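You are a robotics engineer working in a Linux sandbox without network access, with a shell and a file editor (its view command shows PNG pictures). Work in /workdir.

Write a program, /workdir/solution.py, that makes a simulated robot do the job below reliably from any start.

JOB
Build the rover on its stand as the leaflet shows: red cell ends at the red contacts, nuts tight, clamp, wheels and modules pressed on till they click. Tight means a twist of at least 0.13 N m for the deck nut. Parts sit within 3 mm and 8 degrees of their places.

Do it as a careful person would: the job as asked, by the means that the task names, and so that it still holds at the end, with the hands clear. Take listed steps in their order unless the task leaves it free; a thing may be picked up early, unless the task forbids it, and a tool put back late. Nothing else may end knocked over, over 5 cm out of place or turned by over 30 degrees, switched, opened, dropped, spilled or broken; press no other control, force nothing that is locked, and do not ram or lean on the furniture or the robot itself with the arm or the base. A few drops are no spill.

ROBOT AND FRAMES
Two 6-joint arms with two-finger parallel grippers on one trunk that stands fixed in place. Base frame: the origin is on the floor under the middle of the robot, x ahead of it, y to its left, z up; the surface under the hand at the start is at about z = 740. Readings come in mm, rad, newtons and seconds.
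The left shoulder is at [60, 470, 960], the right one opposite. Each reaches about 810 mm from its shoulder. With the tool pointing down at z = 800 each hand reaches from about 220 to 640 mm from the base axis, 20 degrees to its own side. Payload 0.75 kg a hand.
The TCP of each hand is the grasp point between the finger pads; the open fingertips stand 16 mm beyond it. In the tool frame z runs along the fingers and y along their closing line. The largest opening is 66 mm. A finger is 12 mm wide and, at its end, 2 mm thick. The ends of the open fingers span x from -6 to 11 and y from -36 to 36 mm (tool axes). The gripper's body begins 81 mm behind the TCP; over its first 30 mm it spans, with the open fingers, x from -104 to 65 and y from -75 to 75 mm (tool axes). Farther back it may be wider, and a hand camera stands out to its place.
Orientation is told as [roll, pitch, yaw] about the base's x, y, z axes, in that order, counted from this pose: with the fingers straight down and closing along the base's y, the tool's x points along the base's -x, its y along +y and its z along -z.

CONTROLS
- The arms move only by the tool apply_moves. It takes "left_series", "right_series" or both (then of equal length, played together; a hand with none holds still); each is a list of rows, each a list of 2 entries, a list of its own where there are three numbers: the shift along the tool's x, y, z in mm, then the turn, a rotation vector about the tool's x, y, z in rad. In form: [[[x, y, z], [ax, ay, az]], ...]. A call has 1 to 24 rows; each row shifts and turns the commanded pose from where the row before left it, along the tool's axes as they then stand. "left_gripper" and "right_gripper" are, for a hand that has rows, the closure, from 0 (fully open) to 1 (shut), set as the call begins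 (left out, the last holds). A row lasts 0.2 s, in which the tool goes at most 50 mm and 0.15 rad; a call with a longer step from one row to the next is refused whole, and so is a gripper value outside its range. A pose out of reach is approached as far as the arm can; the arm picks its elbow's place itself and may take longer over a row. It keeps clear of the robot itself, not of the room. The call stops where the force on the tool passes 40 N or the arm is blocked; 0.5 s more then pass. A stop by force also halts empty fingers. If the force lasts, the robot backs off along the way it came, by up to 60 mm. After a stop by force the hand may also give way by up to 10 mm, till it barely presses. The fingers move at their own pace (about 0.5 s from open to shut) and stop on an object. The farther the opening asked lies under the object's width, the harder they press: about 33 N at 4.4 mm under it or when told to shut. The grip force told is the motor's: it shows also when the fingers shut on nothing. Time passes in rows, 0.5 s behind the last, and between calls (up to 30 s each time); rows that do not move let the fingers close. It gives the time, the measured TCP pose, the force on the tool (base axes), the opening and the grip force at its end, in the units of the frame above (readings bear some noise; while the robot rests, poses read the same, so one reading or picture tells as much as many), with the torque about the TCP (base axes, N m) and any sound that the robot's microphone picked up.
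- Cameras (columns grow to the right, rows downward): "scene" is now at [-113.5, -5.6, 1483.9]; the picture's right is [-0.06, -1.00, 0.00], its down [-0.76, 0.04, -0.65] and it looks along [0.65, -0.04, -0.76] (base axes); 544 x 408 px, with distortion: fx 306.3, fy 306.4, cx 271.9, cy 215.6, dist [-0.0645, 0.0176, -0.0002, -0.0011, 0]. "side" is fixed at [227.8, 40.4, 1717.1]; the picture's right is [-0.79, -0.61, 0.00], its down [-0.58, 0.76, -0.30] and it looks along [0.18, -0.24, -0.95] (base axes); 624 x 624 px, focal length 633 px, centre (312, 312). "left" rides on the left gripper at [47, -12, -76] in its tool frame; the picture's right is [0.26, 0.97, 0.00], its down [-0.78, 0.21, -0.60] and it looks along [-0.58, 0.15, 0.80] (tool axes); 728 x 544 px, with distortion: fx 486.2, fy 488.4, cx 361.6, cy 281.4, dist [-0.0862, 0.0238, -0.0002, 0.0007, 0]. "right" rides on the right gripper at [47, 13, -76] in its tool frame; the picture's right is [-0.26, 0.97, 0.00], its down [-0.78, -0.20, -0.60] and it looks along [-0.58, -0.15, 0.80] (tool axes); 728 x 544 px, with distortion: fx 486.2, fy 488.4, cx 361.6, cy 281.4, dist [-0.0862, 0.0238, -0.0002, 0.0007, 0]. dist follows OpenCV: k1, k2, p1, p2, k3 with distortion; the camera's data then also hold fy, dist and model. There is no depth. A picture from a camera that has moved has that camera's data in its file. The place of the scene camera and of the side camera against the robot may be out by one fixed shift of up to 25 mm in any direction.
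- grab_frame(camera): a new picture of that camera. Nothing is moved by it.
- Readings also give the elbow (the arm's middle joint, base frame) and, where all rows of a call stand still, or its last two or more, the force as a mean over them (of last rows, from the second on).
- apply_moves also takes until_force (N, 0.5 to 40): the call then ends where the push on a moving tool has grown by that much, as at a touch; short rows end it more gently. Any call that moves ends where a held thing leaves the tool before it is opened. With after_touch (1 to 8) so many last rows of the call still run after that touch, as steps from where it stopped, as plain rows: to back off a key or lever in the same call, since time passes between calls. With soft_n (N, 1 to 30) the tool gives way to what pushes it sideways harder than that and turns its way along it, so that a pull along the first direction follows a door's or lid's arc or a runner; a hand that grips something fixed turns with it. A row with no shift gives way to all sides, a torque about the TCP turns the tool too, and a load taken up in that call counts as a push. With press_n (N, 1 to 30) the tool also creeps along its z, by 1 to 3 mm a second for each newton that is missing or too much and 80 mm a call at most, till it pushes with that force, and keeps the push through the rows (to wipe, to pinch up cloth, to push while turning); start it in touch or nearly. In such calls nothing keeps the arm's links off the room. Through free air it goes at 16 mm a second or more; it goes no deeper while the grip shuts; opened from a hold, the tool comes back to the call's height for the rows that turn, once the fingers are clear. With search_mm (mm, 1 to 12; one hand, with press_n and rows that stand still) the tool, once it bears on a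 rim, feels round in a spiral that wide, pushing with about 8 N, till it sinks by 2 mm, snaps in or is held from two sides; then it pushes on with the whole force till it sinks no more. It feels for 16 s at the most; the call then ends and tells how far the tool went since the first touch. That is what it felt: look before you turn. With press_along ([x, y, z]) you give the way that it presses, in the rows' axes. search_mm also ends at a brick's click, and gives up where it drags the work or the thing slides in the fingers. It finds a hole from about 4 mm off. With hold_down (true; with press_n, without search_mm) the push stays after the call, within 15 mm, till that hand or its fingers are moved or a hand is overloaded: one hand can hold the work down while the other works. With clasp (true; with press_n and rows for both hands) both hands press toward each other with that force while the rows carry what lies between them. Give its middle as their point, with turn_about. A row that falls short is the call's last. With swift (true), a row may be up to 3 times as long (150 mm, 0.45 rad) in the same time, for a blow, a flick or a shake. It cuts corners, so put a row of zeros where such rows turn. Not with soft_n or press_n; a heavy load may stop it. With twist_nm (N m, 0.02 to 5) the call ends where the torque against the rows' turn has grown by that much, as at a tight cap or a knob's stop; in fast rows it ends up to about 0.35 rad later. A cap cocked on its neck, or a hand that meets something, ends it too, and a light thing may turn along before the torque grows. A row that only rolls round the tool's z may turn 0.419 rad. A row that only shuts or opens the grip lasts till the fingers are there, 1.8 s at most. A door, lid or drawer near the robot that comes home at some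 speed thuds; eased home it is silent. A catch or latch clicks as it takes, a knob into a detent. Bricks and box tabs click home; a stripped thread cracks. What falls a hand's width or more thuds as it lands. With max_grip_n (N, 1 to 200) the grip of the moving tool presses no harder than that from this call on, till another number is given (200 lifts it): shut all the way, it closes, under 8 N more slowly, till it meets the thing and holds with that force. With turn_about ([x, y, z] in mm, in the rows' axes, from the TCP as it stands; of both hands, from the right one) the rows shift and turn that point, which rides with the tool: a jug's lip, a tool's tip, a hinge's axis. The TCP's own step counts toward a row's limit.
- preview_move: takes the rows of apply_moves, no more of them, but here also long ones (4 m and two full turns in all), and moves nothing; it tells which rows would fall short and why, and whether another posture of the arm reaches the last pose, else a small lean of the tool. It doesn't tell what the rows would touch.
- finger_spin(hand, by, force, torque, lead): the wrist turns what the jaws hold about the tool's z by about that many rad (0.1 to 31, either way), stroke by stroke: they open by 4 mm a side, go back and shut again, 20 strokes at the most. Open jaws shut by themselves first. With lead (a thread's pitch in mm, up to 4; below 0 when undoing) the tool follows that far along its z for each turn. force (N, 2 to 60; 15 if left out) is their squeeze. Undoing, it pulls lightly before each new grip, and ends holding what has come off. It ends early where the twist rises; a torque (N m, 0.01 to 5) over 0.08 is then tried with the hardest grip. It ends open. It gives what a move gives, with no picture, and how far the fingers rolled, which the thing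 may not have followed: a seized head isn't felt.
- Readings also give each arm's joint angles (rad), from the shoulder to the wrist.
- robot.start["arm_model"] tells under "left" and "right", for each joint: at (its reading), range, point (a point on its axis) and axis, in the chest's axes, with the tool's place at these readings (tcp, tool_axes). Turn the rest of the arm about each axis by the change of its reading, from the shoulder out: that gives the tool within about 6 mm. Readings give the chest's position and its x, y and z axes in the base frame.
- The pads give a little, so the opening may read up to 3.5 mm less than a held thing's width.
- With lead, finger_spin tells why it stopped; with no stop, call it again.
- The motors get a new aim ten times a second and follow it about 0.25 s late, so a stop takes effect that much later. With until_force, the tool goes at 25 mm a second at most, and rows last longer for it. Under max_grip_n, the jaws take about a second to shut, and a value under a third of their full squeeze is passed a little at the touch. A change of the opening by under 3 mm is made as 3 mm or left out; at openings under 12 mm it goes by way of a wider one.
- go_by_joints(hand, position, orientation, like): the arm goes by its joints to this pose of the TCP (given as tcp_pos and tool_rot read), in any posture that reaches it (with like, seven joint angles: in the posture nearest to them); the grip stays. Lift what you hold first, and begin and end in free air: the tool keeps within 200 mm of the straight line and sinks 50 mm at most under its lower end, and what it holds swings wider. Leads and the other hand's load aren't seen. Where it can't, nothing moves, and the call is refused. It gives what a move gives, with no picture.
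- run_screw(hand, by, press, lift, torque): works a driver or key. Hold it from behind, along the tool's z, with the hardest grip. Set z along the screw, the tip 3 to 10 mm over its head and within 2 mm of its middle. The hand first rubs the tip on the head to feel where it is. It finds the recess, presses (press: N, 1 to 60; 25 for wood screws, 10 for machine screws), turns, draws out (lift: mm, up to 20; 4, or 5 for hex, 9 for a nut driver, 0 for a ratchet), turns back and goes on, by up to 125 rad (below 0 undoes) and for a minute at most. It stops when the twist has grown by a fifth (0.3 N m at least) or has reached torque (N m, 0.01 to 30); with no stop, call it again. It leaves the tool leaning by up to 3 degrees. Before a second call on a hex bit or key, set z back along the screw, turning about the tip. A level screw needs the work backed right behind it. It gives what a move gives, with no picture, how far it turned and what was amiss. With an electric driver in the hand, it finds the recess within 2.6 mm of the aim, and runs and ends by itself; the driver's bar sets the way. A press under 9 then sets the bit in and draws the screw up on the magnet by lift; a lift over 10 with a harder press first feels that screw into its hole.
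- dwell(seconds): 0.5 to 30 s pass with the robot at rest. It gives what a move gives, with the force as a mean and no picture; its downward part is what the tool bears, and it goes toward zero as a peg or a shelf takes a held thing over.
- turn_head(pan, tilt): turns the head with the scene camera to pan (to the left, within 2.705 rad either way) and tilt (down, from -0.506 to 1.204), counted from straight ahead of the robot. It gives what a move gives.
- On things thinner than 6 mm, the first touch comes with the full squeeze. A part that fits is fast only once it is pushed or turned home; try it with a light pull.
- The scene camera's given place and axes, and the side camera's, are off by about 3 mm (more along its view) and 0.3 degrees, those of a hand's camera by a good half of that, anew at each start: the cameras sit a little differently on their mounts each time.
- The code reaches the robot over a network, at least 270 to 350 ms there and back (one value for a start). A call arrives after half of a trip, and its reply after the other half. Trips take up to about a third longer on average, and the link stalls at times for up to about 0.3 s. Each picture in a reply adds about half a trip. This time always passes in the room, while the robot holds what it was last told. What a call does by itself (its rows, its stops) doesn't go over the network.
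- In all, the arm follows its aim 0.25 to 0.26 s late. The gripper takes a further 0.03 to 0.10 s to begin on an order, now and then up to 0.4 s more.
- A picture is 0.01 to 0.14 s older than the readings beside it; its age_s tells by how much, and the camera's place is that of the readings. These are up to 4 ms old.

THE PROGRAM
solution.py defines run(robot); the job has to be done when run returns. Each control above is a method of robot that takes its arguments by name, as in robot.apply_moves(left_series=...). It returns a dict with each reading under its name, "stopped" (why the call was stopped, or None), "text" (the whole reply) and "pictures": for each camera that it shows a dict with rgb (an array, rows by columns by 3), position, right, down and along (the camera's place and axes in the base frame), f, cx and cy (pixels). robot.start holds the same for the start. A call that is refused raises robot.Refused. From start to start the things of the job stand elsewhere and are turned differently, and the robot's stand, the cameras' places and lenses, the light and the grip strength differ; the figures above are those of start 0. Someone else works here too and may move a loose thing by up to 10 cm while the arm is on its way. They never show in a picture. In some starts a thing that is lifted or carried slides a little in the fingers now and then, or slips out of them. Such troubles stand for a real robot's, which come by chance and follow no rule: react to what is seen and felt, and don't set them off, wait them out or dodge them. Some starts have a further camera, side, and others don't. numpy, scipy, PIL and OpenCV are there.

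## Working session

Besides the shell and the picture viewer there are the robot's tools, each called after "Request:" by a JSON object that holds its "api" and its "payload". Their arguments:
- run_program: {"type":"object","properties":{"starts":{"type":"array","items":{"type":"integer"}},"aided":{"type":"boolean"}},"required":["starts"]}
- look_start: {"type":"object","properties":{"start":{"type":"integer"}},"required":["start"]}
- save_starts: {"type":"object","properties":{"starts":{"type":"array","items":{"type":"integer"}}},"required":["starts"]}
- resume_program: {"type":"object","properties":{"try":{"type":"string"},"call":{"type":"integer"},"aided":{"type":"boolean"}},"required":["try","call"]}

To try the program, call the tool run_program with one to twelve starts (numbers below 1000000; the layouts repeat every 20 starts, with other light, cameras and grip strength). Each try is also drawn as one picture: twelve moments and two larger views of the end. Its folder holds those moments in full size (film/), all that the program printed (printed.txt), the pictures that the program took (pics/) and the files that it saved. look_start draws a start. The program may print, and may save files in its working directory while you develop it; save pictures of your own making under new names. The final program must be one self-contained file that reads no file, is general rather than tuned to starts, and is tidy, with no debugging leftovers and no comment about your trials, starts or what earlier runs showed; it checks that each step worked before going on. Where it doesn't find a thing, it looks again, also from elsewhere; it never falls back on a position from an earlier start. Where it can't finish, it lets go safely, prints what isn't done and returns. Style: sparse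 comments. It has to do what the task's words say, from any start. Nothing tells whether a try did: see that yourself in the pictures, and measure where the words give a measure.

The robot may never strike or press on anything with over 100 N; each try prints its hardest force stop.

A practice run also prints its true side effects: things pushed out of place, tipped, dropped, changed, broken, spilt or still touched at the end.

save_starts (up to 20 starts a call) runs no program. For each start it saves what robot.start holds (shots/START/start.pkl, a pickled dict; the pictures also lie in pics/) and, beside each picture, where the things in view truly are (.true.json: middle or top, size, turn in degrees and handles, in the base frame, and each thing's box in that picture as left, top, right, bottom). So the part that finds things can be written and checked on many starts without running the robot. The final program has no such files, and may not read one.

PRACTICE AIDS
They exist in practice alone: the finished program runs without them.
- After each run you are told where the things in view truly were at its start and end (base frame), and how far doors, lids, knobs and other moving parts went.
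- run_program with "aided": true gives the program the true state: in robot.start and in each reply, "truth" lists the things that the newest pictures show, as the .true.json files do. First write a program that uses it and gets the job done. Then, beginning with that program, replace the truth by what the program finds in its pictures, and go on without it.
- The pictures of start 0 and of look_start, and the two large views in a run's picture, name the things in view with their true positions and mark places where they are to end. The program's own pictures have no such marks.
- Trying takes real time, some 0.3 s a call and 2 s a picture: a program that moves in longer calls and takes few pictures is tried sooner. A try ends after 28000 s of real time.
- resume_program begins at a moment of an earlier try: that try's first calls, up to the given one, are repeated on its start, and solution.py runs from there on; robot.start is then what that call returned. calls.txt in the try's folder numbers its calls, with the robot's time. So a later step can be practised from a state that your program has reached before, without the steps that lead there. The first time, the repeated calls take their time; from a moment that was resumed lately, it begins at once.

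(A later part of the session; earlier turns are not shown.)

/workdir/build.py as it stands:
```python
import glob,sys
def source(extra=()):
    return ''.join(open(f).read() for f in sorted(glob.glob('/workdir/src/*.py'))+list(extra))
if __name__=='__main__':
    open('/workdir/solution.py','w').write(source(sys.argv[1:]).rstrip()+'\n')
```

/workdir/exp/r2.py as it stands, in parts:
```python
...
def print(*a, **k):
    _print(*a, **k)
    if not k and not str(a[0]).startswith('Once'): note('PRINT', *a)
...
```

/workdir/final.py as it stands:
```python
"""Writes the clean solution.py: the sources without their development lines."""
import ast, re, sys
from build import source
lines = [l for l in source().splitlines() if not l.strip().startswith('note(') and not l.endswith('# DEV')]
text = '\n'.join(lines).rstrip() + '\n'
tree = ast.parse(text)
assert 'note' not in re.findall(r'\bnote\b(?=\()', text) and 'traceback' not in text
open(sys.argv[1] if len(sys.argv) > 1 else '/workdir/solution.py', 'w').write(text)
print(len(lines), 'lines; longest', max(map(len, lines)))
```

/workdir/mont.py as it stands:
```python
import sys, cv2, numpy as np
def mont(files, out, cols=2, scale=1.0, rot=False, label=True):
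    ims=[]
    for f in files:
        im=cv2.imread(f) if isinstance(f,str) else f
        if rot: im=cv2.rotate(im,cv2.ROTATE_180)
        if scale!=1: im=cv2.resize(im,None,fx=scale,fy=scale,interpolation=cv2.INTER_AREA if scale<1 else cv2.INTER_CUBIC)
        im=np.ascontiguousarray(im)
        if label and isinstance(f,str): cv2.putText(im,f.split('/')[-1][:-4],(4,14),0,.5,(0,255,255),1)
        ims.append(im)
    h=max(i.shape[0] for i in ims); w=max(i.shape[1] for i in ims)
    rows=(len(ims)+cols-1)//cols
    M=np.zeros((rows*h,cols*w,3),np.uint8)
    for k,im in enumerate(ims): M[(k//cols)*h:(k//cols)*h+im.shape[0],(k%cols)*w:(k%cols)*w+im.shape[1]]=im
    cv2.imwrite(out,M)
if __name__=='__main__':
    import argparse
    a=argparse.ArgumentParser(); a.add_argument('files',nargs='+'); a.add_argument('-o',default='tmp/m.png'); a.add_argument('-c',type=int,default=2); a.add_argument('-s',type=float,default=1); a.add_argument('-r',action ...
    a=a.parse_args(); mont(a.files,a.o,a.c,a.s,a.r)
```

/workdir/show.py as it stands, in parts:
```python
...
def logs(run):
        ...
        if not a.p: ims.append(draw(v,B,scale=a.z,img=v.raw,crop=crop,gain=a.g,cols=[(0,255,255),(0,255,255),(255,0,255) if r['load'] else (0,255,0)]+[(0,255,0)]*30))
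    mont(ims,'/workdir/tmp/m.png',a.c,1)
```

```bash
cd /workdir; cat > tmp/c1.py <<'EOF'
from show import *
ims=[]
for run in ('037_start510','037_start518','037_start530','037_start523','037_start514','037_start500'):
    L=logs(run); c=[int(l.split()[0]) for l in open('/workdir/runs/%s/out.txt'%run) if 'DONE cell' in l][-1]
    r=L[max(k for k in L if k<=c)]; im=cv2.imread(r['pic']); cv2.putText(im,run,(10,30),0,1,(0,255,255),2); ims.append(im)
    print(run,[(t['centre'],t['yaw'],t['size']) for t in r['truth'] if 'cell' in t['name']])
mont(ims,'/workdir/tmp/m.png',3,.8)
EOF
./py tmp/c1.py; sed -n 55,75p src/e_kit.py
```

```text
037_start510 [([444.0, 0.0, 781.0], 180.0, [18.0, 18.0, 65.0]), ([408.0, -1.0, 781.0], 180.0, [18.0, 18.0, 65.0])]
037_start518 [([439.0, -5.0, 781.0], 180.0, [18.0, 18.0, 65.0]), ([402.0, -6.0, 781.0], 180.0, [18.0, 18.0, 65.0])]
037_start530 [([447.0, 0.0, 781.0], -175.0, [18.0, 18.0, 65.0]), ([411.0, 0.0, 781.0], 180.0, [18.0, 18.0, 65.0])]
037_start523 [([391.0, 61.0, 781.0], 174.0, [18.0, 18.0, 65.0]), ([354.0, 61.0, 781.0], 0.0, [18.0, 18.0, 65.0])]
037_start514 [([440.0, 61.0, 781.0], 0.0, [18.0, 18.0, 65.0]), ([404.0, 62.0, 781.0], -1.0, [18.0, 18.0, 65.0])]
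037_start500 [([440.0, -140.0, 781.0], 180.0, [18.0, 18.0, 65.0]), ([405.0, -140.0, 781.0], 0.0, [18.0, 18.0, 65.0])]
        s += rod((x, 0), (z, 29), 2.6, STEEL) + disc((x, 0), z, 4.1, BLACK)
    for at in STUDS:
        s += rod(at, (z, 53.7), 2.35, BLUE) + stud(at, 0)
    for g in BOTH:
        s += box((-5.4, -2.5), (g * 26.5, g * 53.7), (z, 32.4), BLUE)
        s += box((58.5, 61.5), (g * 26.5, g * 53.7), (z, 32.4), BLUE)
        s += box((-2.5, 58.5), (g * 26.5, g * 29.6), (z, 37), BLUE)
        s += box((-2.5, 58.5), (g * 50.4, g * 53.7), (z, 29.2), BLUE)
        s += rod((44.05, g * 12), (45.3, 52.5), 2.4, BLUE)
        for x, red in CELL_SEATS.items():
            s += box(around(x, 12), (g * 33.1, g * 36.2), (z, 38.9), RED if g == red else BLACK)
            for way in BOTH:
                s += box(around(x + way * 10.9, 1.3), (g * 19, g * 29), (z, 34.4), BLUE)
    return s


def deck_solids():
    s = plate((-83, 83), (-55, 55), (-2, 0), 8, BOARD) + box(around(45, 3.6), around(-42.2, 3.6), (0, 1), CHIP)
    s += rod((-1, 0), (0, 22.1), 7.8, NAVY) + disc((-1, 0), 22.1, 7, WHITE)
    s += rod((-9, -34), (0, 4.9), 10, DARK) + disc((-9, -34), 4.9, 7.4, BOARD)
    for x, y, half_x, half_y, height in ((54.5, 0, 2.9, 21.4, 4.3), (31.5, 0, 2.9, 25.4, 4.3), (1.5, 33, 2.9, 9.4, 4.3),
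```

View /workdir/tmp/m.png

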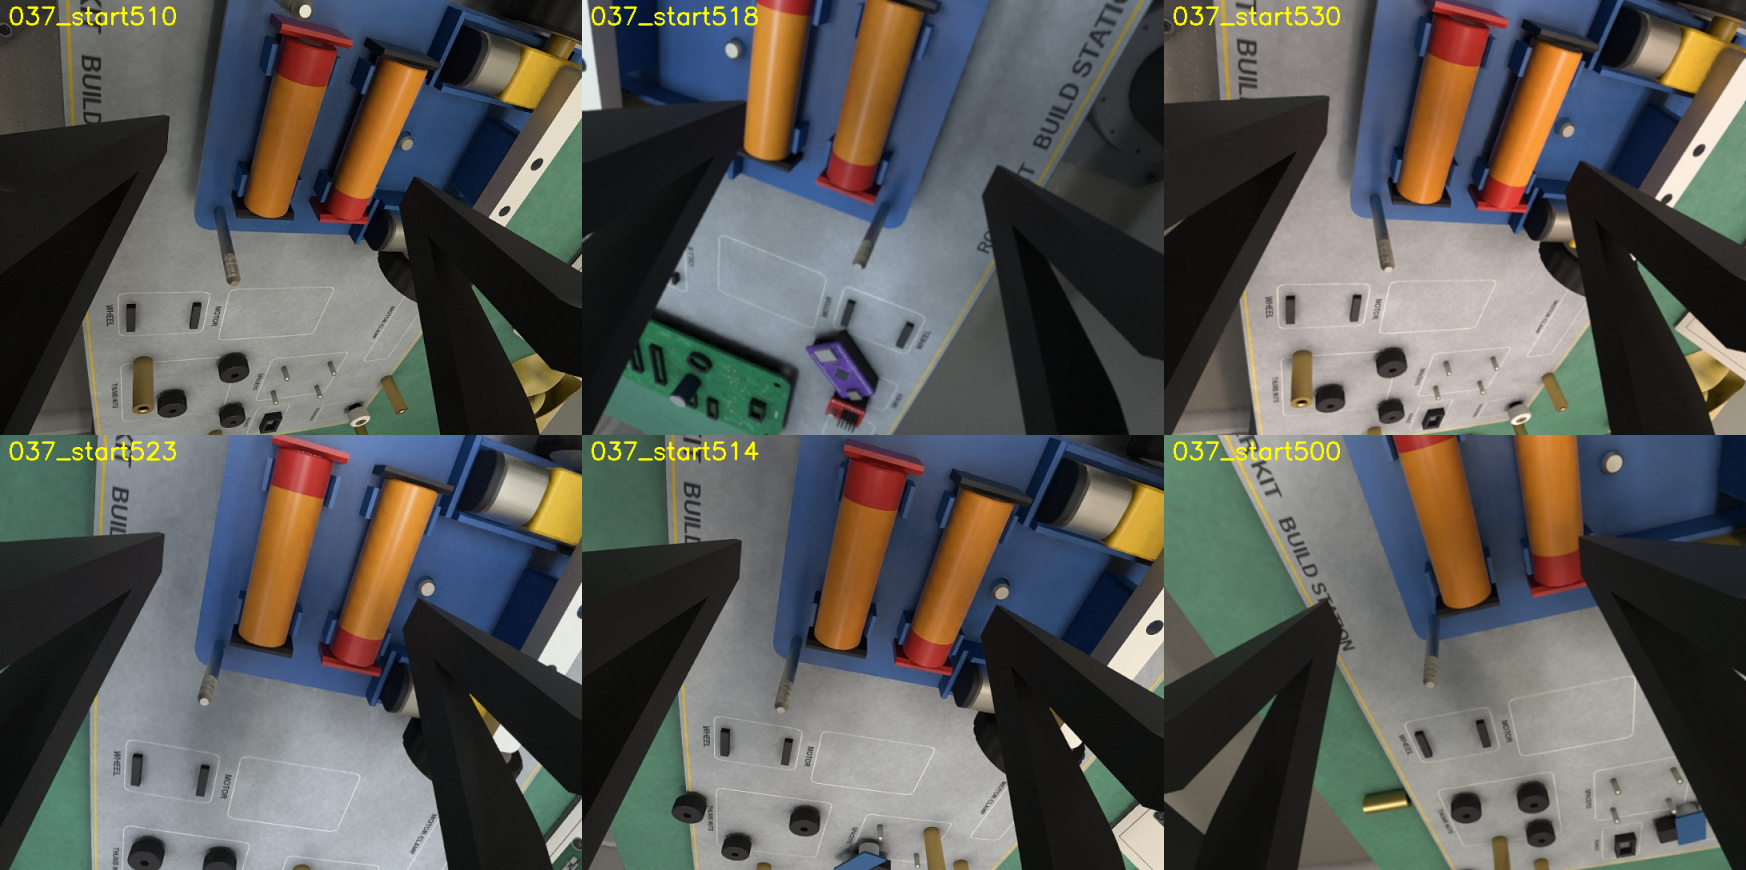

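```bash
cd /workdir; cp -r src src_037; python3 final.py; python3 tmp/lint.py | head -3; cp solution.py final_v1.py; grep -n -i -E "truth|note\(|pickle|open\(|DEV|trial|start [0-9]" solution.py; df -h /workdir | tail -1; du -sh runs/037* | head -3
```

```text
2524 lines; longest 123
undefined []
long lines 0 0
33 # ---------------------------------------------------------------- geometry
/dev/vda        252G   46G   36G  56% /
651M	runs/037_start500
606M	runs/037_start503
585M	runs/037_start505
```

Request:
{"api": "run_program", "payload": {"starts": [600,601,602,603,604,605,606,607,608,609,610,611]}}

```text
start 600: the program ran to its end; ended at 2790 s after 1399 calls; force stops 0; side effects: none; picture: runs/038_start600/film.png
truly, at the start (base frame, mm): gear motor middle [446.0, 9.0, 759.0], turned 167.0 degrees; rover cell middle [526.0, 10.0, 757.0], turned 9.0 degrees; gear motor middle [446.0, -289.0, 759.0], turned 13.0 degrees; rover cell middle [566.0, 10.0, 757.0], turned -171.0 degrees; deck spacer middle [555.0, -401.0, 765.0], turned 28.0 degrees; deck spacer middle [407.0, -462.0, 765.0], turned -79.0 degrees; deck spacer middle [306.0, -341.0, 746.0], turned -88.0 degrees; deck spacer middle [378.0, -413.0, 765.0], turned 166.0 degrees; rover deck middle [483.0, 135.0, 772.0], turned -90.0 degrees; rover wheel middle [372.0, 2.0, 774.0], turned 77.0 degrees; rover wheel middle [372.0, -282.0, 774.0], turned 104.0 degrees; motor clamp middle [570.0, -232.0, 753.0], turned 98.0 degrees; deck nut middle [412.0, -350.0, 754.0], turned -90.0 degrees; deck nut middle [412.0, -400.0, 754.0], turned -90.0 degrees; deck nut middle [364.0, -350.0, 754.0], turned -90.0 degrees; deck nut middle [337.0, -467.0, 754.0], turned -151.0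 degrees
truly, at the end (base frame, mm): gear motor middle [491.0, -91.0, 783.0], turned 90.0 degrees; rover cell middle [441.0, -139.0, 781.0], turned 179.0 degrees; gear motor middle [490.0, -190.0, 783.0], turned 89.0 degrees; rover cell middle [405.0, -139.0, 781.0], turned -1.0 degrees; deck spacer middle [535.0, -175.0, 789.0], turned 56.0 degrees; deck spacer middle [390.0, -95.0, 789.0], turned 129.0 degrees; deck spacer middle [536.0, -107.0, 789.0], turned -109.0 degrees; deck spacer middle [389.0, -183.0, 789.0], turned 92.0 degrees; rover deck middle [462.0, -140.0, 818.0], turned -91.0 degrees; rover wheel middle [507.0, -75.0, 783.0], turned 177.0 degrees; rover wheel middle [505.0, -206.0, 783.0], turned 106.0 degrees; motor clamp middle [506.0, -141.0, 799.0], turned -90.0 degrees; deck nut middle [535.0, -175.0, 815.0], turned -54.0 degrees; deck nut middle [389.0, -183.0, 815.0], turned -129.0 degrees; deck nut middle [536.0, -107.0, 815.0], turned 132.0 degrees; deck nut middle [390.0, -95.0, 815.0], turned -127.0 degrees
Once more: the nut was not where it should be.
The rover is built.

start 601: the program ran to its end; ended at 2908 s after 1467 calls; force stops 0; side effects: none; picture: runs/038_start601/film.png
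truly, at the start (base frame, mm): gear motor middle [396.0, 109.0, 759.0], turned 167.0 degrees; rover cell middle [476.0, 110.0, 757.0], turned 10.0 degrees; gear motor middle [396.0, -189.0, 759.0], turned 13.0 degrees; rover cell middle [516.0, 110.0, 757.0], turned -170.0 degrees; deck spacer middle [502.0, -296.0, 765.0], turned -16.0 degrees; deck spacer middle [313.0, -373.0, 765.0], turned -1.0 degrees; deck spacer middle [452.0, -282.0, 765.0], turned 70.0 degrees; deck spacer middle [406.0, -442.0, 757.0], turned -56.0 degrees; rover deck middle [433.0, 235.0, 772.0], turned -90.0 degrees; rover wheel middle [322.0, 102.0, 774.0], turned 75.0 degrees; rover wheel middle [322.0, -182.0, 774.0], turned 106.0 degrees; motor clamp middle [493.0, -167.0, 753.0], turned 75.0 degrees; deck nut middle [362.0, -250.0, 754.0], turned -90.0 degrees; deck nut middle [350.0, -398.0, 750.0], turned -33.0 degrees; deck nut middle [314.0, -250.0, 754.0], turned -90.0 degrees; deck nut middle [314.0, -300.0, 754.0], turned -90.0 degrees
truly, at the end (base frame, mm): gear motor middle [441.0, 11.0, 783.0], turned 90.0 degrees; rover cell middle [391.0, -38.0, 781.0], turned 179.0 degrees; gear motor middle [439.0, -89.0, 783.0], turned 89.0 degrees; rover cell middle [355.0, -38.0, 781.0], turned -1.0 degrees; deck spacer middle [486.0, -5.0, 789.0], turned -5.0 degrees; deck spacer middle [338.0, -82.0, 789.0], turned -163.0 degrees; deck spacer middle [485.0, -73.0, 789.0], turned -68.0 degrees; deck spacer middle [340.0, 6.0, 789.0], turned -86.0 degrees; rover deck middle [411.0, -39.0, 818.0], turned -91.0 degrees; rover wheel middle [457.0, 26.0, 783.0], turned 108.0 degrees; rover wheel middle [455.0, -105.0, 783.0], turned 107.0 degrees; motor clamp middle [456.0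, -39.0, 799.0], turned 89.0 degrees; deck nut middle [485.0, -74.0, 815.0], turned 139.0 degrees; deck nut middle [339.0, 6.0, 815.0], turned 131.0 degrees; deck nut middle [485.0, -6.0, 815.0], turned 157.0 degrees; deck nut middle [339.0, -82.0, 815.0], turned 145.0 degrees
Once more: stopped in row 5 (right hand): the held thing left the tool; the commanded pose is now the measured one.
Once more: the spacer was not where it should be.
Once more: stopped in row 1 (left hand): the held thing left the tool; the commanded pose is now the measured one.
Once more: the deck was not where it should be.
Once more: stopped in row 6 (left hand): the held thing left the tool; the commanded pose is now the measured one.
Once more: the deck was not where it should be.
The rover is built.

start 602: the program ran to its end; ended at 2857 s after 1404 calls; force stops 0; side effects: none; picture: runs/038_start602/film.png
truly, at the start (base frame, mm): gear motor middle [496.0, 59.0, 759.0], turned 167.0 degrees; rover cell middle [576.0, 60.0, 757.0], turned 3.0 degrees; gear motor middle [496.0, -239.0, 759.0], turned 13.0 degrees; rover cell middle [616.0, 60.0, 757.0], turned -177.0 degrees; deck spacer middle [628.0, -350.0, 765.0], turned -63.0 degrees; deck spacer middle [380.0, -396.0, 765.0], turned 78.0 degrees; deck spacer middle [378.0, -354.0, 765.0], turned -105.0 degrees; deck spacer middle [428.0, -395.0, 765.0], turned 165.0 degrees; rover deck middle [533.0, 185.0, 772.0], turned -90.0 degrees; rover wheel middle [422.0, 52.0, 774.0], turned 84.0 degrees; rover wheel middle [422.0, -232.0, 774.0], turned 96.0 degrees; motor clamp middle [597.0, -195.0, 753.0], turned 178.0 degrees; deck nut middle [548.0, -308.0, 754.0], turned 12.0 degrees; deck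 nut middle [467.0, -374.0, 754.0], turned 101.0 degrees; deck nut middle [414.0, -300.0, 754.0], turned -90.0 degrees; deck nut middle [414.0, -350.0, 754.0], turned -90.0 degrees
truly, at the end (base frame, mm): gear motor middle [540.0, -40.0, 783.0], turned 90.0 degrees; rover cell middle [490.0, -89.0, 781.0], turned 179.0 degrees; gear motor middle [539.0, -140.0, 783.0], turned 89.0 degrees; rover cell middle [454.0, -89.0, 781.0], turned -1.0 degrees; deck spacer middle [584.0, -124.0, 789.0], turned -14.0 degrees; deck spacer middle [439.0, -45.0, 789.0], turned -144.0 degrees; deck spacer middle [585.0, -56.0, 789.0], turned 172.0 degrees; deck spacer middle [438.0, -133.0, 789.0], turned -91.0 degrees; rover deck middle [511.0, -90.0, 818.0], turned -91.0 degrees; rover wheel middle [556.0, -24.0, 783.0], turned 177.0 degrees; rover wheel middle [554.0, -156.0, 783.0], turned 98.0 degrees; motor clamp middle [555.0, -90.0, 799.0], turned -91.0 degrees; deck nut middle [584.0, -124.0, 815.0], turned -11.0 degrees; deck nut middle [439.0, -45.0, 815.0], turned -66.0 degrees; deck nut middle [585.0, -56.0, 815.0], turned 172.0 degrees; deck nut middle [438.0, -133.0, 815.0], turned -72.0 degrees
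Once more: the motor was not where it should be.
The rover is built.

start 603: the program ran to its end; ended at 2996 s after 1428 calls; force stops 0; side effects: none; picture: runs/038_start603/film.png
truly, at the start (base frame, mm): gear motor middle [396.0, 209.0, 759.0], turned 167.0 degrees; rover cell middle [476.0, 210.0, 757.0], turned 9.0 degrees; gear motor middle [396.0, -89.0, 759.0], turned 13.0 degrees; rover cell middle [516.0, 210.0, 757.0], turned -171.0 degrees; deck spacer middle [523.0, -176.0, 765.0], turned -88.0 degrees; deck spacer middle [374.0, -288.0, 765.0], turned -16.0 degrees; deck spacer middle [420.0, -155.0, 765.0], turned -90.0 degrees; deck spacer middle [398.0, -322.0, 757.0], turned -61.0 degrees; rover deck middle [433.0, 335.0, 772.0], turned -90.0 degrees; rover wheel middle [322.0, 202.0, 774.0], turned 73.0 degrees; rover wheel middle [322.0, -82.0, 774.0], turned 109.0 degrees; motor clamp middle [541.0, 17.0, 753.0], turned 85.0 degrees; deck nut middle [362.0, -150.0, 754.0], turned -90.0 degrees; deck nut middle [392.0, -221.0, 754.0], turned -97.0 degrees; deck nut middle [314.0, -150.0, 754.0], turned -90.0 degrees; deck nut middle [314.0, -200.0, 754.0], turned -90.0 degrees
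truly, at the end (base frame, mm): gear motor middle [440.0, 110.0, 783.0], turned 90.0 degrees; rover cell middle [391.0, 61.0, 781.0], turned 179.0 degrees; gear motor middle [439.0, 11.0, 783.0], turned 89.0 degrees; rover cell middle [355.0, 62.0, 781.0], turned -1.0 degrees; deck spacer middle [485.0, 94.0, 789.0], turned -17.0 degrees; deck spacer middle [338.0, 18.0, 789.0], turned 94.0 degrees; deck spacer middle [485.0, 27.0, 789.0], turned -8.0 degrees; deck spacer middle [339.0, 105.0, 789.0], turned -51.0 degrees; rover deck middle [411.0, 61.0, 818.0], turned -90.0 degrees; rover wheel middle [456.0, 126.0, 783.0], turned 117.0 degrees; rover wheel middle [455.0, -5.0, 783.0], turned 97.0 degrees; motor clamp middle [455.0, 61.0, 799.0], turned 90.0 degrees; deck nut middle [484.0, 26.0, 815.0], turned 129.0 degrees; deck nut middle [339.0, 106.0, 815.0], turned 56.0 degrees; deck nut middle [485.0, 94.0, 815.0], turned 144.0 degrees; deck nut middle [338.0, 18.0, 815.0], turned 16.0 degrees
Once more: the range sensor lay otherwise.
The rover is built.

start 604: the program ran to its end; ended at 2652 s after 1336 calls; force stops 0; side effects: none; picture: runs/038_start604/film.png
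truly, at the start (base frame, mm): gear motor middle [446.0, 9.0, 759.0], turned 167.0 degrees; rover cell middle [526.0, 10.0, 757.0], turned 7.0 degrees; gear motor middle [446.0, -289.0, 759.0], turned 13.0 degrees; rover cell middle [566.0, 10.0, 757.0], turned -173.0 degrees; deck spacer middle [575.0, -411.0, 765.0], turned -119.0 degrees; deck spacer middle [510.0, -545.0, 757.0], turned -134.0 degrees; deck spacer middle [499.0, -327.0, 765.0], turned -128.0 degrees; deck spacer middle [427.0, -473.0, 765.0], turned -62.0 degrees; rover deck middle [483.0, 135.0, 772.0], turned -90.0 degrees; rover wheel middle [372.0, 2.0, 774.0], turned 71.0 degrees; rover wheel middle [372.0, -282.0, 774.0], turned 111.0 degrees; motor clamp middle [560.0, -305.0, 753.0], turned -90.0 degrees; deck nut middle [412.0, -350.0, 754.0], turned -90.0 degrees; deck nut middle [429.0, -556.0, 746.0], turned 88.0 degrees; deck nut middle [364.0, -350.0, 754.0], turned -90.0 degrees; deck nut middle [335.0, -475.0, 754.0], turned 80.0 degrees
truly, at the end (base frame, mm): gear motor middle [490.0, -90.0, 783.0], turned 90.0 degrees; rover cell middle [441.0, -139.0, 781.0], turned 179.0 degrees; gear motor middle [489.0, -190.0, 783.0], turned 89.0 degrees; rover cell middle [405.0, -139.0, 781.0], turned -1.0 degrees; deck spacer middle [535.0, -107.0, 789.0], turned -50.0 degrees; deck spacer middle [389.0, -95.0, 789.0], turned 89.0 degrees; deck spacer middle [534.0, -175.0, 789.0], turned -114.0 degrees; deck spacer middle [388.0, -182.0, 789.0], turned -96.0 degrees; rover deck middle [462.0, -140.0, 818.0], turned -91.0 degrees; rover wheel middle [506.0, -75.0, 783.0], turned 177.0 degrees; rover wheel middle [504.0, -206.0, 783.0], turned 125.0 degrees; motor clamp middle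 [506.0, -140.0, 799.0], turned -90.0 degrees; deck nut middle [534.0, -175.0, 815.0], turned 58.0 degrees; deck nut middle [389.0, -95.0, 815.0], turned -28.0 degrees; deck nut middle [535.0, -107.0, 815.0], turned 103.0 degrees; deck nut middle [388.0, -183.0, 815.0], turned 89.0 degrees
Once more: the spacer was not where it should be.
Once more: the spacer was not where it should be.
The rover is built.

start 605: the program ran to its end; ended at 2919 s after 1451 calls; force stops 0; side effects: none; picture: runs/038_start605/film.png
truly, at the start (base frame, mm): gear motor middle [446.0, 109.0, 759.0], turned 167.0 degrees; rover cell middle [526.0, 110.0, 757.0], turned 24.0 degrees; gear motor middle [446.0, -189.0, 759.0], turned 12.0 degrees; rover cell middle [566.0, 110.0, 757.0], turned -156.0 degrees; deck spacer middle [349.0, -282.0, 765.0], turned 175.0 degrees; deck spacer middle [471.0, -382.0, 765.0], turned -39.0 degrees; deck spacer middle [408.0, -284.0, 765.0], turned 150.0 degrees; deck spacer middle [355.0, -419.0, 757.0], turned 131.0 degrees; rover deck middle [483.0, 235.0, 772.0], turned -90.0 degrees; rover wheel middle [372.0, 102.0, 774.0], turned 84.0 degrees; rover wheel middle [372.0, -182.0, 774.0], turned 97.0 degrees; motor clamp middle [560.0, -205.0, 753.0], turned -90.0 degrees; deck nut middle [465.0, -272.0, 754.0], turned -178.0 degrees; deck nut middle [450.0, -333.0, 754.0], turned 65.0 degrees; deck nut middle [364.0, -250.0, 754.0], turned -90.0 degrees; deck nut middle [342.0, -368.0, 754.0], turned 21.0 degrees
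truly, at the end (base frame, mm): gear motor middle [492.0, 11.0, 783.0], turned 90.0 degrees; rover cell middle [442.0, -38.0, 781.0], turned 179.0 degrees; gear motor middle [490.0, -89.0, 783.0], turned 89.0 degrees; rover cell middle [406.0, -37.0, 781.0], turned -1.0 degrees; deck spacer middle [536.0, -5.0, 789.0], turned 97.0 degrees; deck spacer middle [390.0, -82.0, 789.0], turned 10.0 degrees; deck spacer middle [536.0, -73.0, 789.0], turned 174.0 degrees; deck spacer middle [390.0, 6.0, 789.0], turned 129.0 degrees; rover deck middle [462.0, -39.0, 818.0], turned -91.0 degrees; rover wheel middle [508.0, 27.0, 783.0], turned 91.0 degrees; rover wheel middle [506.0, -105.0, 783.0], turned 82.0 degrees; motor clamp middle [507.0, -39.0, 799.0], turned -90.0 degrees; deck nut middle [535.0, -73.0, 815.0], turned -59.0 degrees; deck nut middle [389.0, -82.0, 815.0], turned 143.0 degrees; deck nut middle [536.0, -5.0, 815.0], turned 152.0 degrees; deck nut middle [390.0, 6.0, 815.0], turned 87.0 degrees
The rover is built.

start 606: the program ran to its end; ended at 2802 s after 1390 calls; force stops 0; side effects: none; picture: runs/038_start606/film.png
truly, at the start (base frame, mm): gear motor middle [496.0, 59.0, 759.0], turned 167.0 degrees; rover cell middle [576.0, 60.0, 757.0], turned 11.0 degrees; gear motor middle [496.0, -239.0, 759.0], turned 13.0 degrees; rover cell middle [616.0, 60.0, 757.0], turned -169.0 degrees; deck spacer middle [593.0, -367.0, 765.0], turned -63.0 degrees; deck spacer middle [494.0, -358.0, 765.0], turned -5.0 degrees; deck spacer middle [520.0, -305.0, 765.0], turned -90.0 degrees; deck spacer middle [465.0, -504.0, 757.0], turned -91.0 degrees; rover deck middle [533.0, 185.0, 772.0], turned -90.0 degrees;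 rover wheel middle [422.0, 52.0, 774.0], turned 76.0 degrees; rover wheel middle [422.0, -232.0, 774.0], turned 105.0 degrees; motor clamp middle [531.0, -178.0, 753.0], turned -10.0 degrees; deck nut middle [462.0, -300.0, 754.0], turned -90.0 degrees; deck nut middle [462.0, -350.0, 754.0], turned -90.0 degrees; deck nut middle [391.0, -294.0, 754.0], turned -173.0 degrees; deck nut middle [401.0, -362.0, 754.0], turned -2.0 degrees
truly, at the end (base frame, mm): gear motor middle [540.0, -40.0, 783.0], turned 90.0 degrees; rover cell middle [491.0, -89.0, 781.0], turned 179.0 degrees; gear motor middle [538.0, -139.0, 783.0], turned 89.0 degrees; rover cell middle [454.0, -88.0, 781.0], turned -1.0 degrees; deck spacer middle [584.0, -56.0, 789.0], turned -119.0 degrees; deck spacer middle [438.0, -132.0, 789.0], turned 84.0 degrees; deck spacer middle [584.0, -124.0, 789.0], turned -27.0 degrees; deck spacer middle [439.0, -44.0, 789.0], turned 43.0 degrees; rover deck middle [511.0, -89.0, 818.0], turned -90.0 degrees; rover wheel middle [556.0, -24.0, 783.0], turned 177.0 degrees; rover wheel middle [554.0, -155.0, 783.0], turned 119.0 degrees; motor clamp middle [555.0, -90.0, 799.0], turned 89.0 degrees; deck nut middle [584.0, -124.0, 815.0], turned 141.0 degrees; deck nut middle [438.0, -132.0, 815.0], turned -87.0 degrees; deck nut middle [585.0, -56.0, 815.0], turned 119.0 degrees; deck nut middle [439.0, -44.0, 815.0], turned -156.0 degrees
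The rover is built.

start 607: the program ran to its end; ended at 2620 s after 1328 calls; force stops 0; side effects: none; picture: runs/038_start607/film.png
truly, at the start (base frame, mm): gear motor middle [396.0, 109.0, 759.0], turned 167.0 degrees; rover cell middle [476.0, 110.0, 757.0], turned -2.0 degrees; gear motor middle [396.0, -189.0, 759.0], turned 13.0 degrees; rover cell middle [516.0, 110.0, 757.0], turned 178.0 degrees; deck spacer middle [526.0, -302.0, 765.0], turned 131.0 degrees; deck spacer middle [389.0, -378.0, 765.0], turned 84.0 degrees; deck spacer middle [414.0, -268.0, 765.0], turned 27.0 degrees; deck spacer middle [343.0, -384.0, 765.0], turned -55.0 degrees; rover deck middle [433.0, 235.0, 772.0], turned -90.0 degrees; rover wheel middle [322.0, 102.0, 774.0], turned 74.0 degrees; rover wheel middle [322.0, -182.0, 774.0], turned 106.0 degrees; motor clamp middle [521.0, -169.0, 753.0], turned -107.0 degrees; deck nut middle [380.0, -278.0, 754.0], turned 2.0 degrees; deck nut middle [380.0, -342.0, 754.0], turned -137.0 degrees; deck nut middle [292.0, -247.0, 754.0], turned 36.0 degrees; deck nut middle [314.0, -300.0, 754.0], turned -90.0 degrees
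truly, at the end (base frame, mm): gear motor middle [440.0, 10.0, 783.0], turned 90.0 degrees; rover cell middle [390.0, -39.0, 781.0], turned 180.0 degrees; gear motor middle [440.0, -89.0, 783.0], turned 89.0 degrees; rover cell middle [354.0, -38.0, 781.0], turned 0.0 degrees; deck spacer middle [485.0, -6.0, 789.0], turned 39.0 degrees; deck spacer middle [338.0, -83.0, 789.0], turned -138.0 degrees; deck spacer middle [484.0, -74.0, 789.0], turned -50.0 degrees; deck spacer middle [339.0, 6.0, 789.0], turned 169.0 degrees; rover deck middle [411.0, -40.0, 818.0], turned -91.0 degrees; rover wheel middle [456.0, 26.0, 783.0], turned 83.0 degrees; rover wheel middle [455.0, -105.0, 783.0], turned 52.0 degrees; motor clamp middle [455.0, -40.0, 799.0], turned 90.0 degrees; deck nut middle [484.0, -74.0, 815.0], turned 167.0 degrees; deck nut middle [339.0, 5.0, 815.0], turned 75.0 degrees; deck nut middle [485.0, -6.0, 815.0], turned -170.0 degrees; deck nut middle [338.0, -83.0, 815.0], turned 65.0 degrees
Once more: the clamp was not where it should be.
Once more: the clamp lay otherwise.
Once more: no room round the controller.
The rover is built.

start 608: the program ran to its end; ended at 2798 s after 1394 calls; force stops 0; side effects: none; picture: runs/038_start608/film.png
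truly, at the start (base frame, mm): gear motor middle [446.0, 9.0, 759.0], turned 167.0 degrees; rover cell middle [526.0, 10.0, 757.0], turned 8.0 degrees; gear motor middle [446.0, -289.0, 759.0], turned 13.0 degrees; rover cell middle [566.0, 10.0, 757.0], turned -172.0 degrees; deck spacer middle [558.0, -407.0, 765.0], turned 36.0 degrees; deck spacer middle [473.0, -498.0, 757.0], turned -23.0 degrees; deck spacer middle [470.0, -355.0, 765.0], turned -90.0 degrees; deck spacer middle [435.0, -471.0, 765.0], turned -18.0 degrees; rover deck middle [483.0, 135.0, 772.0], turned -90.0 degrees; rover wheel middle [372.0, 2.0, 774.0], turned 73.0 degrees; rover wheel middle [372.0, -282.0, 774.0], turned 109.0 degrees; motor clamp middle [562.0, -290.0, 753.0], turned 76.0 degrees; deck nut middle [423.0, -354.0, 754.0], turned 100.0 degrees; deck nut middle [412.0, -400.0, 754.0], turned -90.0 degrees; deck nut middle [364.0, -350.0, 754.0], turned -90.0 degrees; deck nut middle [336.0, -451.0, 754.0], turned 148.0 degrees
truly, at the end (base frame, mm): gear motor middle [492.0, -83.0, 783.0], turned 90.0 degrees; rover cell middle [443.0, -132.0, 781.0], turned 179.0 degrees; gear motor middle [491.0, -182.0, 783.0], turned 89.0 degrees; rover cell middle [407.0, -131.0, 781.0], turned -1.0 degrees; deck spacer middle [537.0, -98.0, 789.0], turned -66.0 degrees; deck spacer middle [391.0, -87.0, 789.0], turned 68.0 degrees; deck spacer middle [536.0, -167.0, 789.0], turned -171.0 degrees; deck spacer middle [390.0, -175.0, 789.0], turned -130.0 degrees; rover deck middle [463.0, -132.0, 818.0], turned -90.0 degrees; rover wheel middle [508.0, -67.0, 783.0], turned 177.0 degrees; rover wheel middle [507.0, -198.0, 783.0], turned 158.0 degrees; motor clamp middle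 [507.0, -132.0, 799.0], turned 89.0 degrees; deck nut middle [536.0, -167.0, 815.0], turned -76.0 degrees; deck nut middle [390.0, -175.0, 815.0], turned -60.0 degrees; deck nut middle [537.0, -99.0, 815.0], turned 130.0 degrees; deck nut middle [391.0, -87.0, 815.0], turned -85.0 degrees
Once more: the motor was not where it should be.
Once more: the spacer lay otherwise.
Once more: the range sensor lay otherwise.
The rover is built.

start 609: the program ran to its end; ended at 2470 s after 1210 calls; force stops 0; side effects: none; picture: runs/038_start609/film.png
truly, at the start (base frame, mm): gear motor middle [396.0, 9.0, 759.0], turned 167.0 degrees; rover cell middle [476.0, 10.0, 757.0], turned 13.0 degrees; gear motor middle [396.0, -289.0, 759.0], turned 13.0 degrees; rover cell middle [516.0, 10.0, 757.0], turned -167.0 degrees; deck spacer middle [535.0, -352.0, 765.0], turned -50.0 degrees; deck spacer middle [421.0, -536.0, 757.0], turned 98.0 degrees; deck spacer middle [497.0, -356.0, 765.0], turned -162.0 degrees; deck spacer middle [398.0, -500.0, 757.0], turned -52.0 degrees; rover deck middle [433.0, 135.0, 772.0], turned -90.0 degrees; rover wheel middle [322.0, 2.0, 774.0], turned 69.0 degrees; rover wheel middle [322.0, -282.0, 774.0], turned 114.0 degrees; motor clamp middle [516.0, -281.0, 753.0], turned -49.0 degrees; deck nut middle [338.0, -389.0, 754.0], turned 6.0 degrees; deck nut middle [393.0, -408.0, 754.0], turned -38.0 degrees; deck nut middle [277.0, -333.0, 754.0], turned 11.0 degrees; deck nut middle [290.0, -409.0, 754.0], turned 85.0 degrees
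truly, at the end (base frame, mm): gear motor middle [439.0, -90.0, 783.0], turned 90.0 degrees; rover cell middle [390.0, -139.0, 781.0], turned 179.0 degrees; gear motor middle [438.0, -189.0, 783.0], turned 89.0 degrees; rover cell middle [354.0, -138.0, 781.0], turned 1.0 degrees; deck spacer middle [484.0, -106.0, 789.0], turned -18.0 degrees; deck spacer middle [339.0, -94.0, 789.0], turned -21.0 degrees; deck spacer middle [484.0, -174.0, 789.0], turned 124.0 degrees; deck spacer middle [338.0, -182.0, 789.0], turned 142.0 degrees; rover deck middle [411.0, -139.0, 818.0], turned -91.0 degrees; rover wheel middle [456.0, -74.0, 783.0], turned 177.0 degrees; rover wheel middle [454.0, -205.0, 783.0], turned 110.0 degrees; motor clamp middle [455.0, -140.0, 799.0], turned -91.0 degrees; deck nut middle [338.0, -182.0, 815.0], turned -62.0 degrees; deck nut middle [484.0, -174.0, 815.0], turned 160.0 degrees; deck nut middle [485.0, -106.0, 815.0], turned 170.0 degrees; deck nut middle [339.0, -94.0, 815.0], turned 48.0 degrees
Once more: the motor was not where it should be.
The rover is built.

start 610: the program ran to its end; ended at 3394 s after 1727 calls; force stops 0; side effects: none; picture: runs/038_start610/film.png
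truly, at the start (base frame, mm): gear motor middle [546.0, 159.0, 759.0], turned 167.0 degrees; rover cell middle [626.0, 160.0, 757.0], turned 9.0 degrees; gear motor middle [546.0, -139.0, 759.0], turned 13.0 degrees; rover cell middle [666.0, 160.0, 757.0], turned -171.0 degrees; deck spacer middle [667.0, -251.0, 765.0], turned 25.0 degrees; deck spacer middle [604.0, -349.0, 757.0], turned 156.0 degrees; deck spacer middle [455.0, -183.0, 765.0], turned 124.0 degrees; deck spacer middle [520.0, -312.0, 765.0], turned 26.0 degrees; rover deck middle [583.0, 285.0, 772.0], turned -90.0 degrees; rover wheel middle [472.0, 152.0, 774.0], turned 77.0 degrees; rover wheel middle [472.0, -132.0, 774.0], turned 104.0 degrees; motor clamp middle [633.0, -105.0, 753.0], turned -132.0 degrees; deck nut middle [514.0, -189.0, 754.0], turned 77.0 degrees; deck nut middle [525.0, -265.0, 754.0], turned 165.0 degrees; deck nut middle [472.0, -233.0, 754.0], turned -55.0 degrees; deck nut middle [449.0, -328.0, 754.0], turned -44.0 degrees
truly, at the end (base frame, mm): gear motor middle [567.0, 58.0, 783.0], turned 90.0 degrees; rover cell middle [519.0, 8.0, 781.0], turned -180.0 degrees; gear motor middle [568.0, -41.0, 783.0], turned 90.0 degrees; rover cell middle [483.0, 8.0, 781.0], turned -180.0 degrees; deck spacer middle [612.0, -26.0, 789.0], turned -36.0 degrees; deck spacer middle [467.0, 52.0, 789.0], turned -158.0 degrees; deck spacer middle [612.0, 42.0, 789.0], turned 143.0 degrees; deck spacer middle [467.0, -36.0, 789.0], turned 88.0 degrees; rover deck middle [540.0, 8.0, 818.0], turned -89.0 degrees; rover wheel middle [583.0, 74.0, 783.0], turned 137.0 degrees; rover wheel middle [584.0, -57.0, 783.0], turned 103.0 degrees; motor clamp middle [583.0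, 8.0, 799.0], turned -90.0 degrees; deck nut middle [613.0, -26.0, 815.0], turned -47.0 degrees; deck nut middle [467.0, -36.0, 815.0], turned 135.0 degrees; deck nut middle [612.0, 42.0, 815.0], turned 35.0 degrees; deck nut middle [466.0, 52.0, 815.0], turned -93.0 degrees
Once more: stopped in row 4 (left hand): the held thing left the tool; the commanded pose is now the measured one.
The rover is built.

start 611: the program ran to its end; ended at 2430 s after 1195 calls; force stops 0; side effects: none; picture: runs/038_start611/film.png
truly, at the start (base frame, mm): gear motor middle [396.0, 159.0, 759.0], turned 167.0 degrees; rover cell middle [476.0, 160.0, 757.0], turned 8.0 degrees; gear motor middle [396.0, -139.0, 759.0], turned 13.0 degrees; rover cell middle [516.0, 160.0, 757.0], turned -172.0 degrees; deck spacer middle [499.0, -204.0, 765.0], turned -108.0 degrees; deck spacer middle [461.0, -400.0, 757.0], turned 30.0 degrees; deck spacer middle [516.0, -265.0, 765.0], turned -38.0 degrees; deck spacer middle [434.0, -254.0, 765.0], turned -9.0 degrees; rover deck middle [433.0, 285.0, 772.0], turned -90.0 degrees; rover wheel middle [322.0, 152.0, 774.0], turned 69.0 degrees; rover wheel middle [322.0, -132.0, 774.0], turned 113.0 degrees; motor clamp middle [494.0, -131.0, 753.0], turned 127.0 degrees; deck nut middle [362.0, -200.0, 754.0], turned -90.0 degrees; deck nut middle [313.0, -379.0, 746.0], turned 177.0 degrees; deck nut middle [280.0, -203.0, 754.0], turned 119.0 degrees; deck nut middle [295.0, -310.0, 754.0], turned -5.0 degrees
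truly, at the end (base frame, mm): gear motor middle [440.0, 60.0, 783.0], turned 90.0 degrees; rover cell middle [391.0, 11.0, 781.0], turned -175.0 degrees; gear motor middle [439.0, -40.0, 783.0], turned 89.0 degrees; rover cell middle [355.0, 11.0, 781.0], turned -1.0 degrees; deck spacer middle [484.0, -25.0, 789.0], turned 175.0 degrees; deck spacer middle [340.0, 55.0, 789.0], turned 63.0 degrees; deck spacer middle [338.0, -33.0, 789.0], turned -9.0 degrees; deck spacer middle [485.0, 44.0, 789.0], turned 7.0 degrees; rover deck middle [411.0, 10.0, 818.0], turned -91.0 degrees; rover wheel middle [457.0, 75.0, 783.0], turned 117.0 degrees; rover wheel middle [455.0, -56.0, 783.0], turned 75.0 degrees; motor clamp middle [456.0, 10.0, 799.0], turned -91.0 degrees; deck nut middle [484.0, -25.0, 815.0], turned -38.0 degrees; deck nut middle [338.0, -33.0, 815.0], turned -114.0 degrees; deck nut middle [524.0, -4.0, 759.0], turned 41.0 degrees; deck nut middle [485.0, 43.0, 815.0], turned -122.0 degrees
Once more: stopped in row 5 (left hand): the held thing left the tool; the commanded pose is now the measured one.
Once more: the nut was not where it should be.
Once more: the nut was not where it should be.
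Once more: the nut was not where it should be.
Once more: the nut was not where it should be.
Once more: the nut was not where it should be.
Once more: the nut was not where it should be.
Once more: the nut was not where it should be.
Once more: the nut was not where it should be.
Once more: the nut was not where it should be.
Once more: the nut was not where it should be.
Once more: the nut was not where it should be.
Once more: the nut was not where it should be.
Once more: the nut was not where it should be.
Giving up: the nut could not be fitted.
Not fitted: nut, controller, driver, sounder, range sensor.
```

```bash
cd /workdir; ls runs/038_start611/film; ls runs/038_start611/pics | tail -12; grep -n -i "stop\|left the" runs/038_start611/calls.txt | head
```

```text
00_0s.png
01_53s.png
02_124s.png
03_245s.png
04_380s.png
05_580s.png
06_797s.png
07_988s.png
08_1223s.png
09_1679s.png
10_2066s.png
11_2430s.png
905_right.json
905_right.png
908_right.json
908_right.png
911_right.json
911_right.png
917_right.json
917_right.png
923_left.json
923_left.png
925_left.json
925_left.png
```

View /workdir/runs/038_start611/film.png

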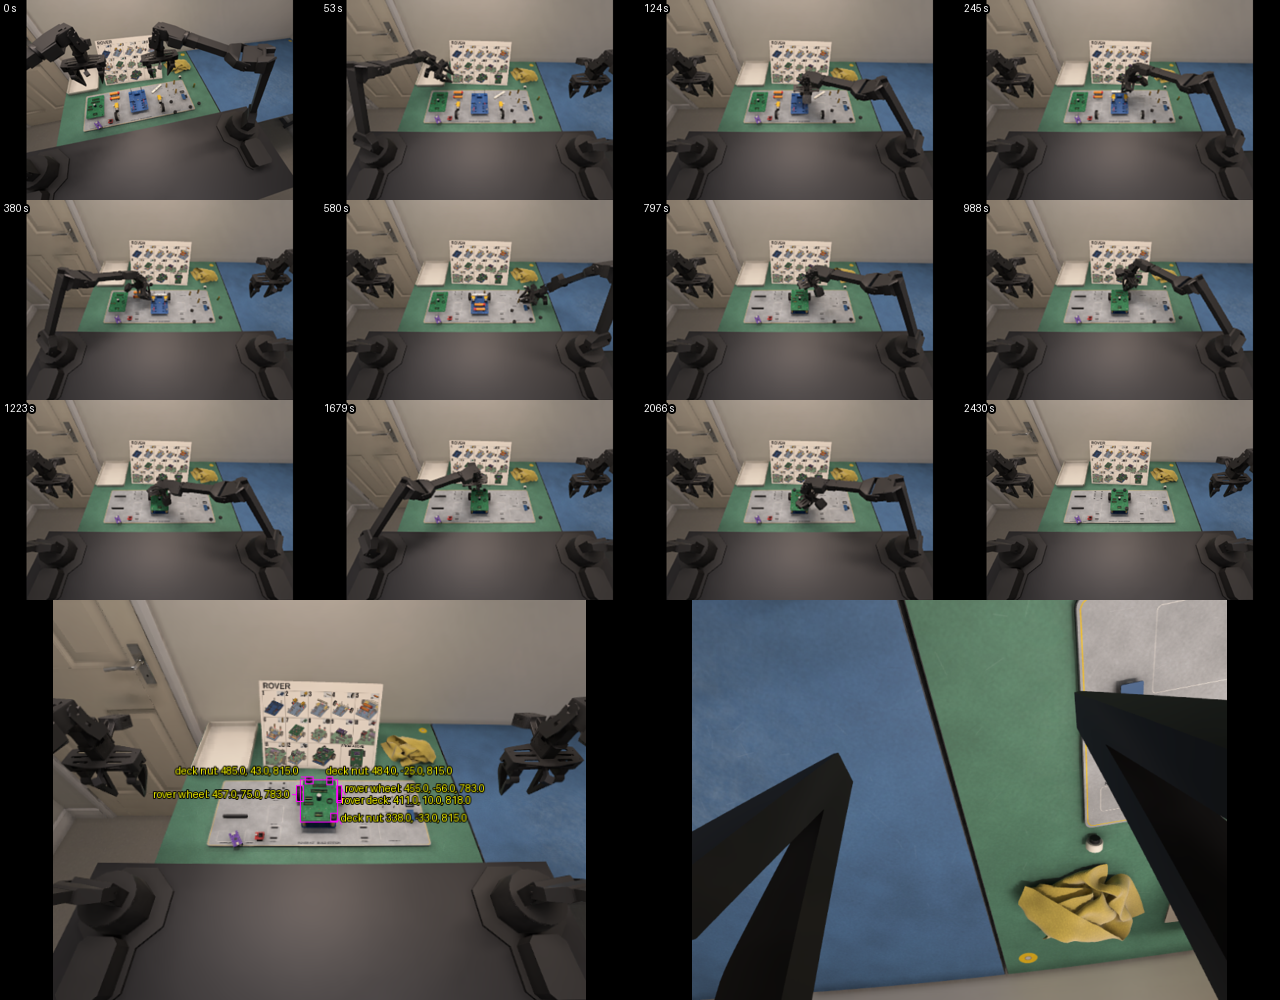

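```bash
cd /workdir; ls runs/038_start611/pics/*.png | wc -l;  ls runs/038_start611/pics/*.png | xargs -n1 basename | tail -50 | tr '\n' ' '; awk '$1>760 && $1<935' runs/038_start611/calls.txt | grep -v apply_moves | tr '\n' ';'; python3 mont.py $(ls runs/038_start611/pics/*.png | tail -16) -c 4 -s .55 -o tmp/m.png
```

```text
213
782_left.png 784_left.png 787_left.png 789_left.png 791_left.png 793_left.png 796_left.png 798_left.png 800_left.png 803_right.png 805_right.png 807_right.png 809_right.png 811_right.png 813_right.png 817_left.png 819_left.png 821_left.png 824_left.png 826_left.png 828_left.png 830_left.png 832_left.png 835_right.png 838_right.png 840_right.png 842_right.png 846_left.png 850_right.png 852_right.png 855_right.png 857_right.png 860_right.png 862_right.png 864_right.png 869_left.png 871_left.png 873_left.png 875_left.png 879_right.png 881_right.png 893_right.png 896_right.png 902_right.png 905_right.png 908_right.png 911_right.png 917_right.png 923_left.png 925_left.png 762 1407.2 s grab_frame;763 1408.7 s go_by_joints;765 1411.3 s grab_frame;767 1415.1 s grab_frame;769 1419.8 s grab_frame;771 1422.9 s grab_frame;773 1425.5 s grab_frame;776 1430.0 s grab_frame;778 1435.7 s grab_frame;780 1439.5 s grab_frame;782 1442.7 s grab_frame;786 1453.3 s grab_frame;790 1469.4 s grab_frame;792 1474.2 s grab_frame;793 1475.5 s go_by_joints;795 1479.9 s grab_frame;797 1483.2 s grab_frame;800 1490.9 s grab_frame;802 1495.2 s grab_frame;804 1498.5 s grab_frame;806 1502.7 s go_by_joints;808 1508.5 s grab_frame;810 1512.2 s grab_frame;812 1515.6 s grab_frame;814 1525.2 s grab_frame;818 1537.0 s grab_frame;820 1539.5 s grab_frame;832 1563.0 s grab_frame;835 1566.6 s grab_frame;841 1573.4 s grab_frame;844 1577.0 s grab_frame;847 1580.7 s grab_frame;850 1584.4 s grab_frame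;855 1592.3 s grab_frame;856 1593.8 s go_by_joints;861 1605.9 s grab_frame;863 1610.8 s grab_frame;
```

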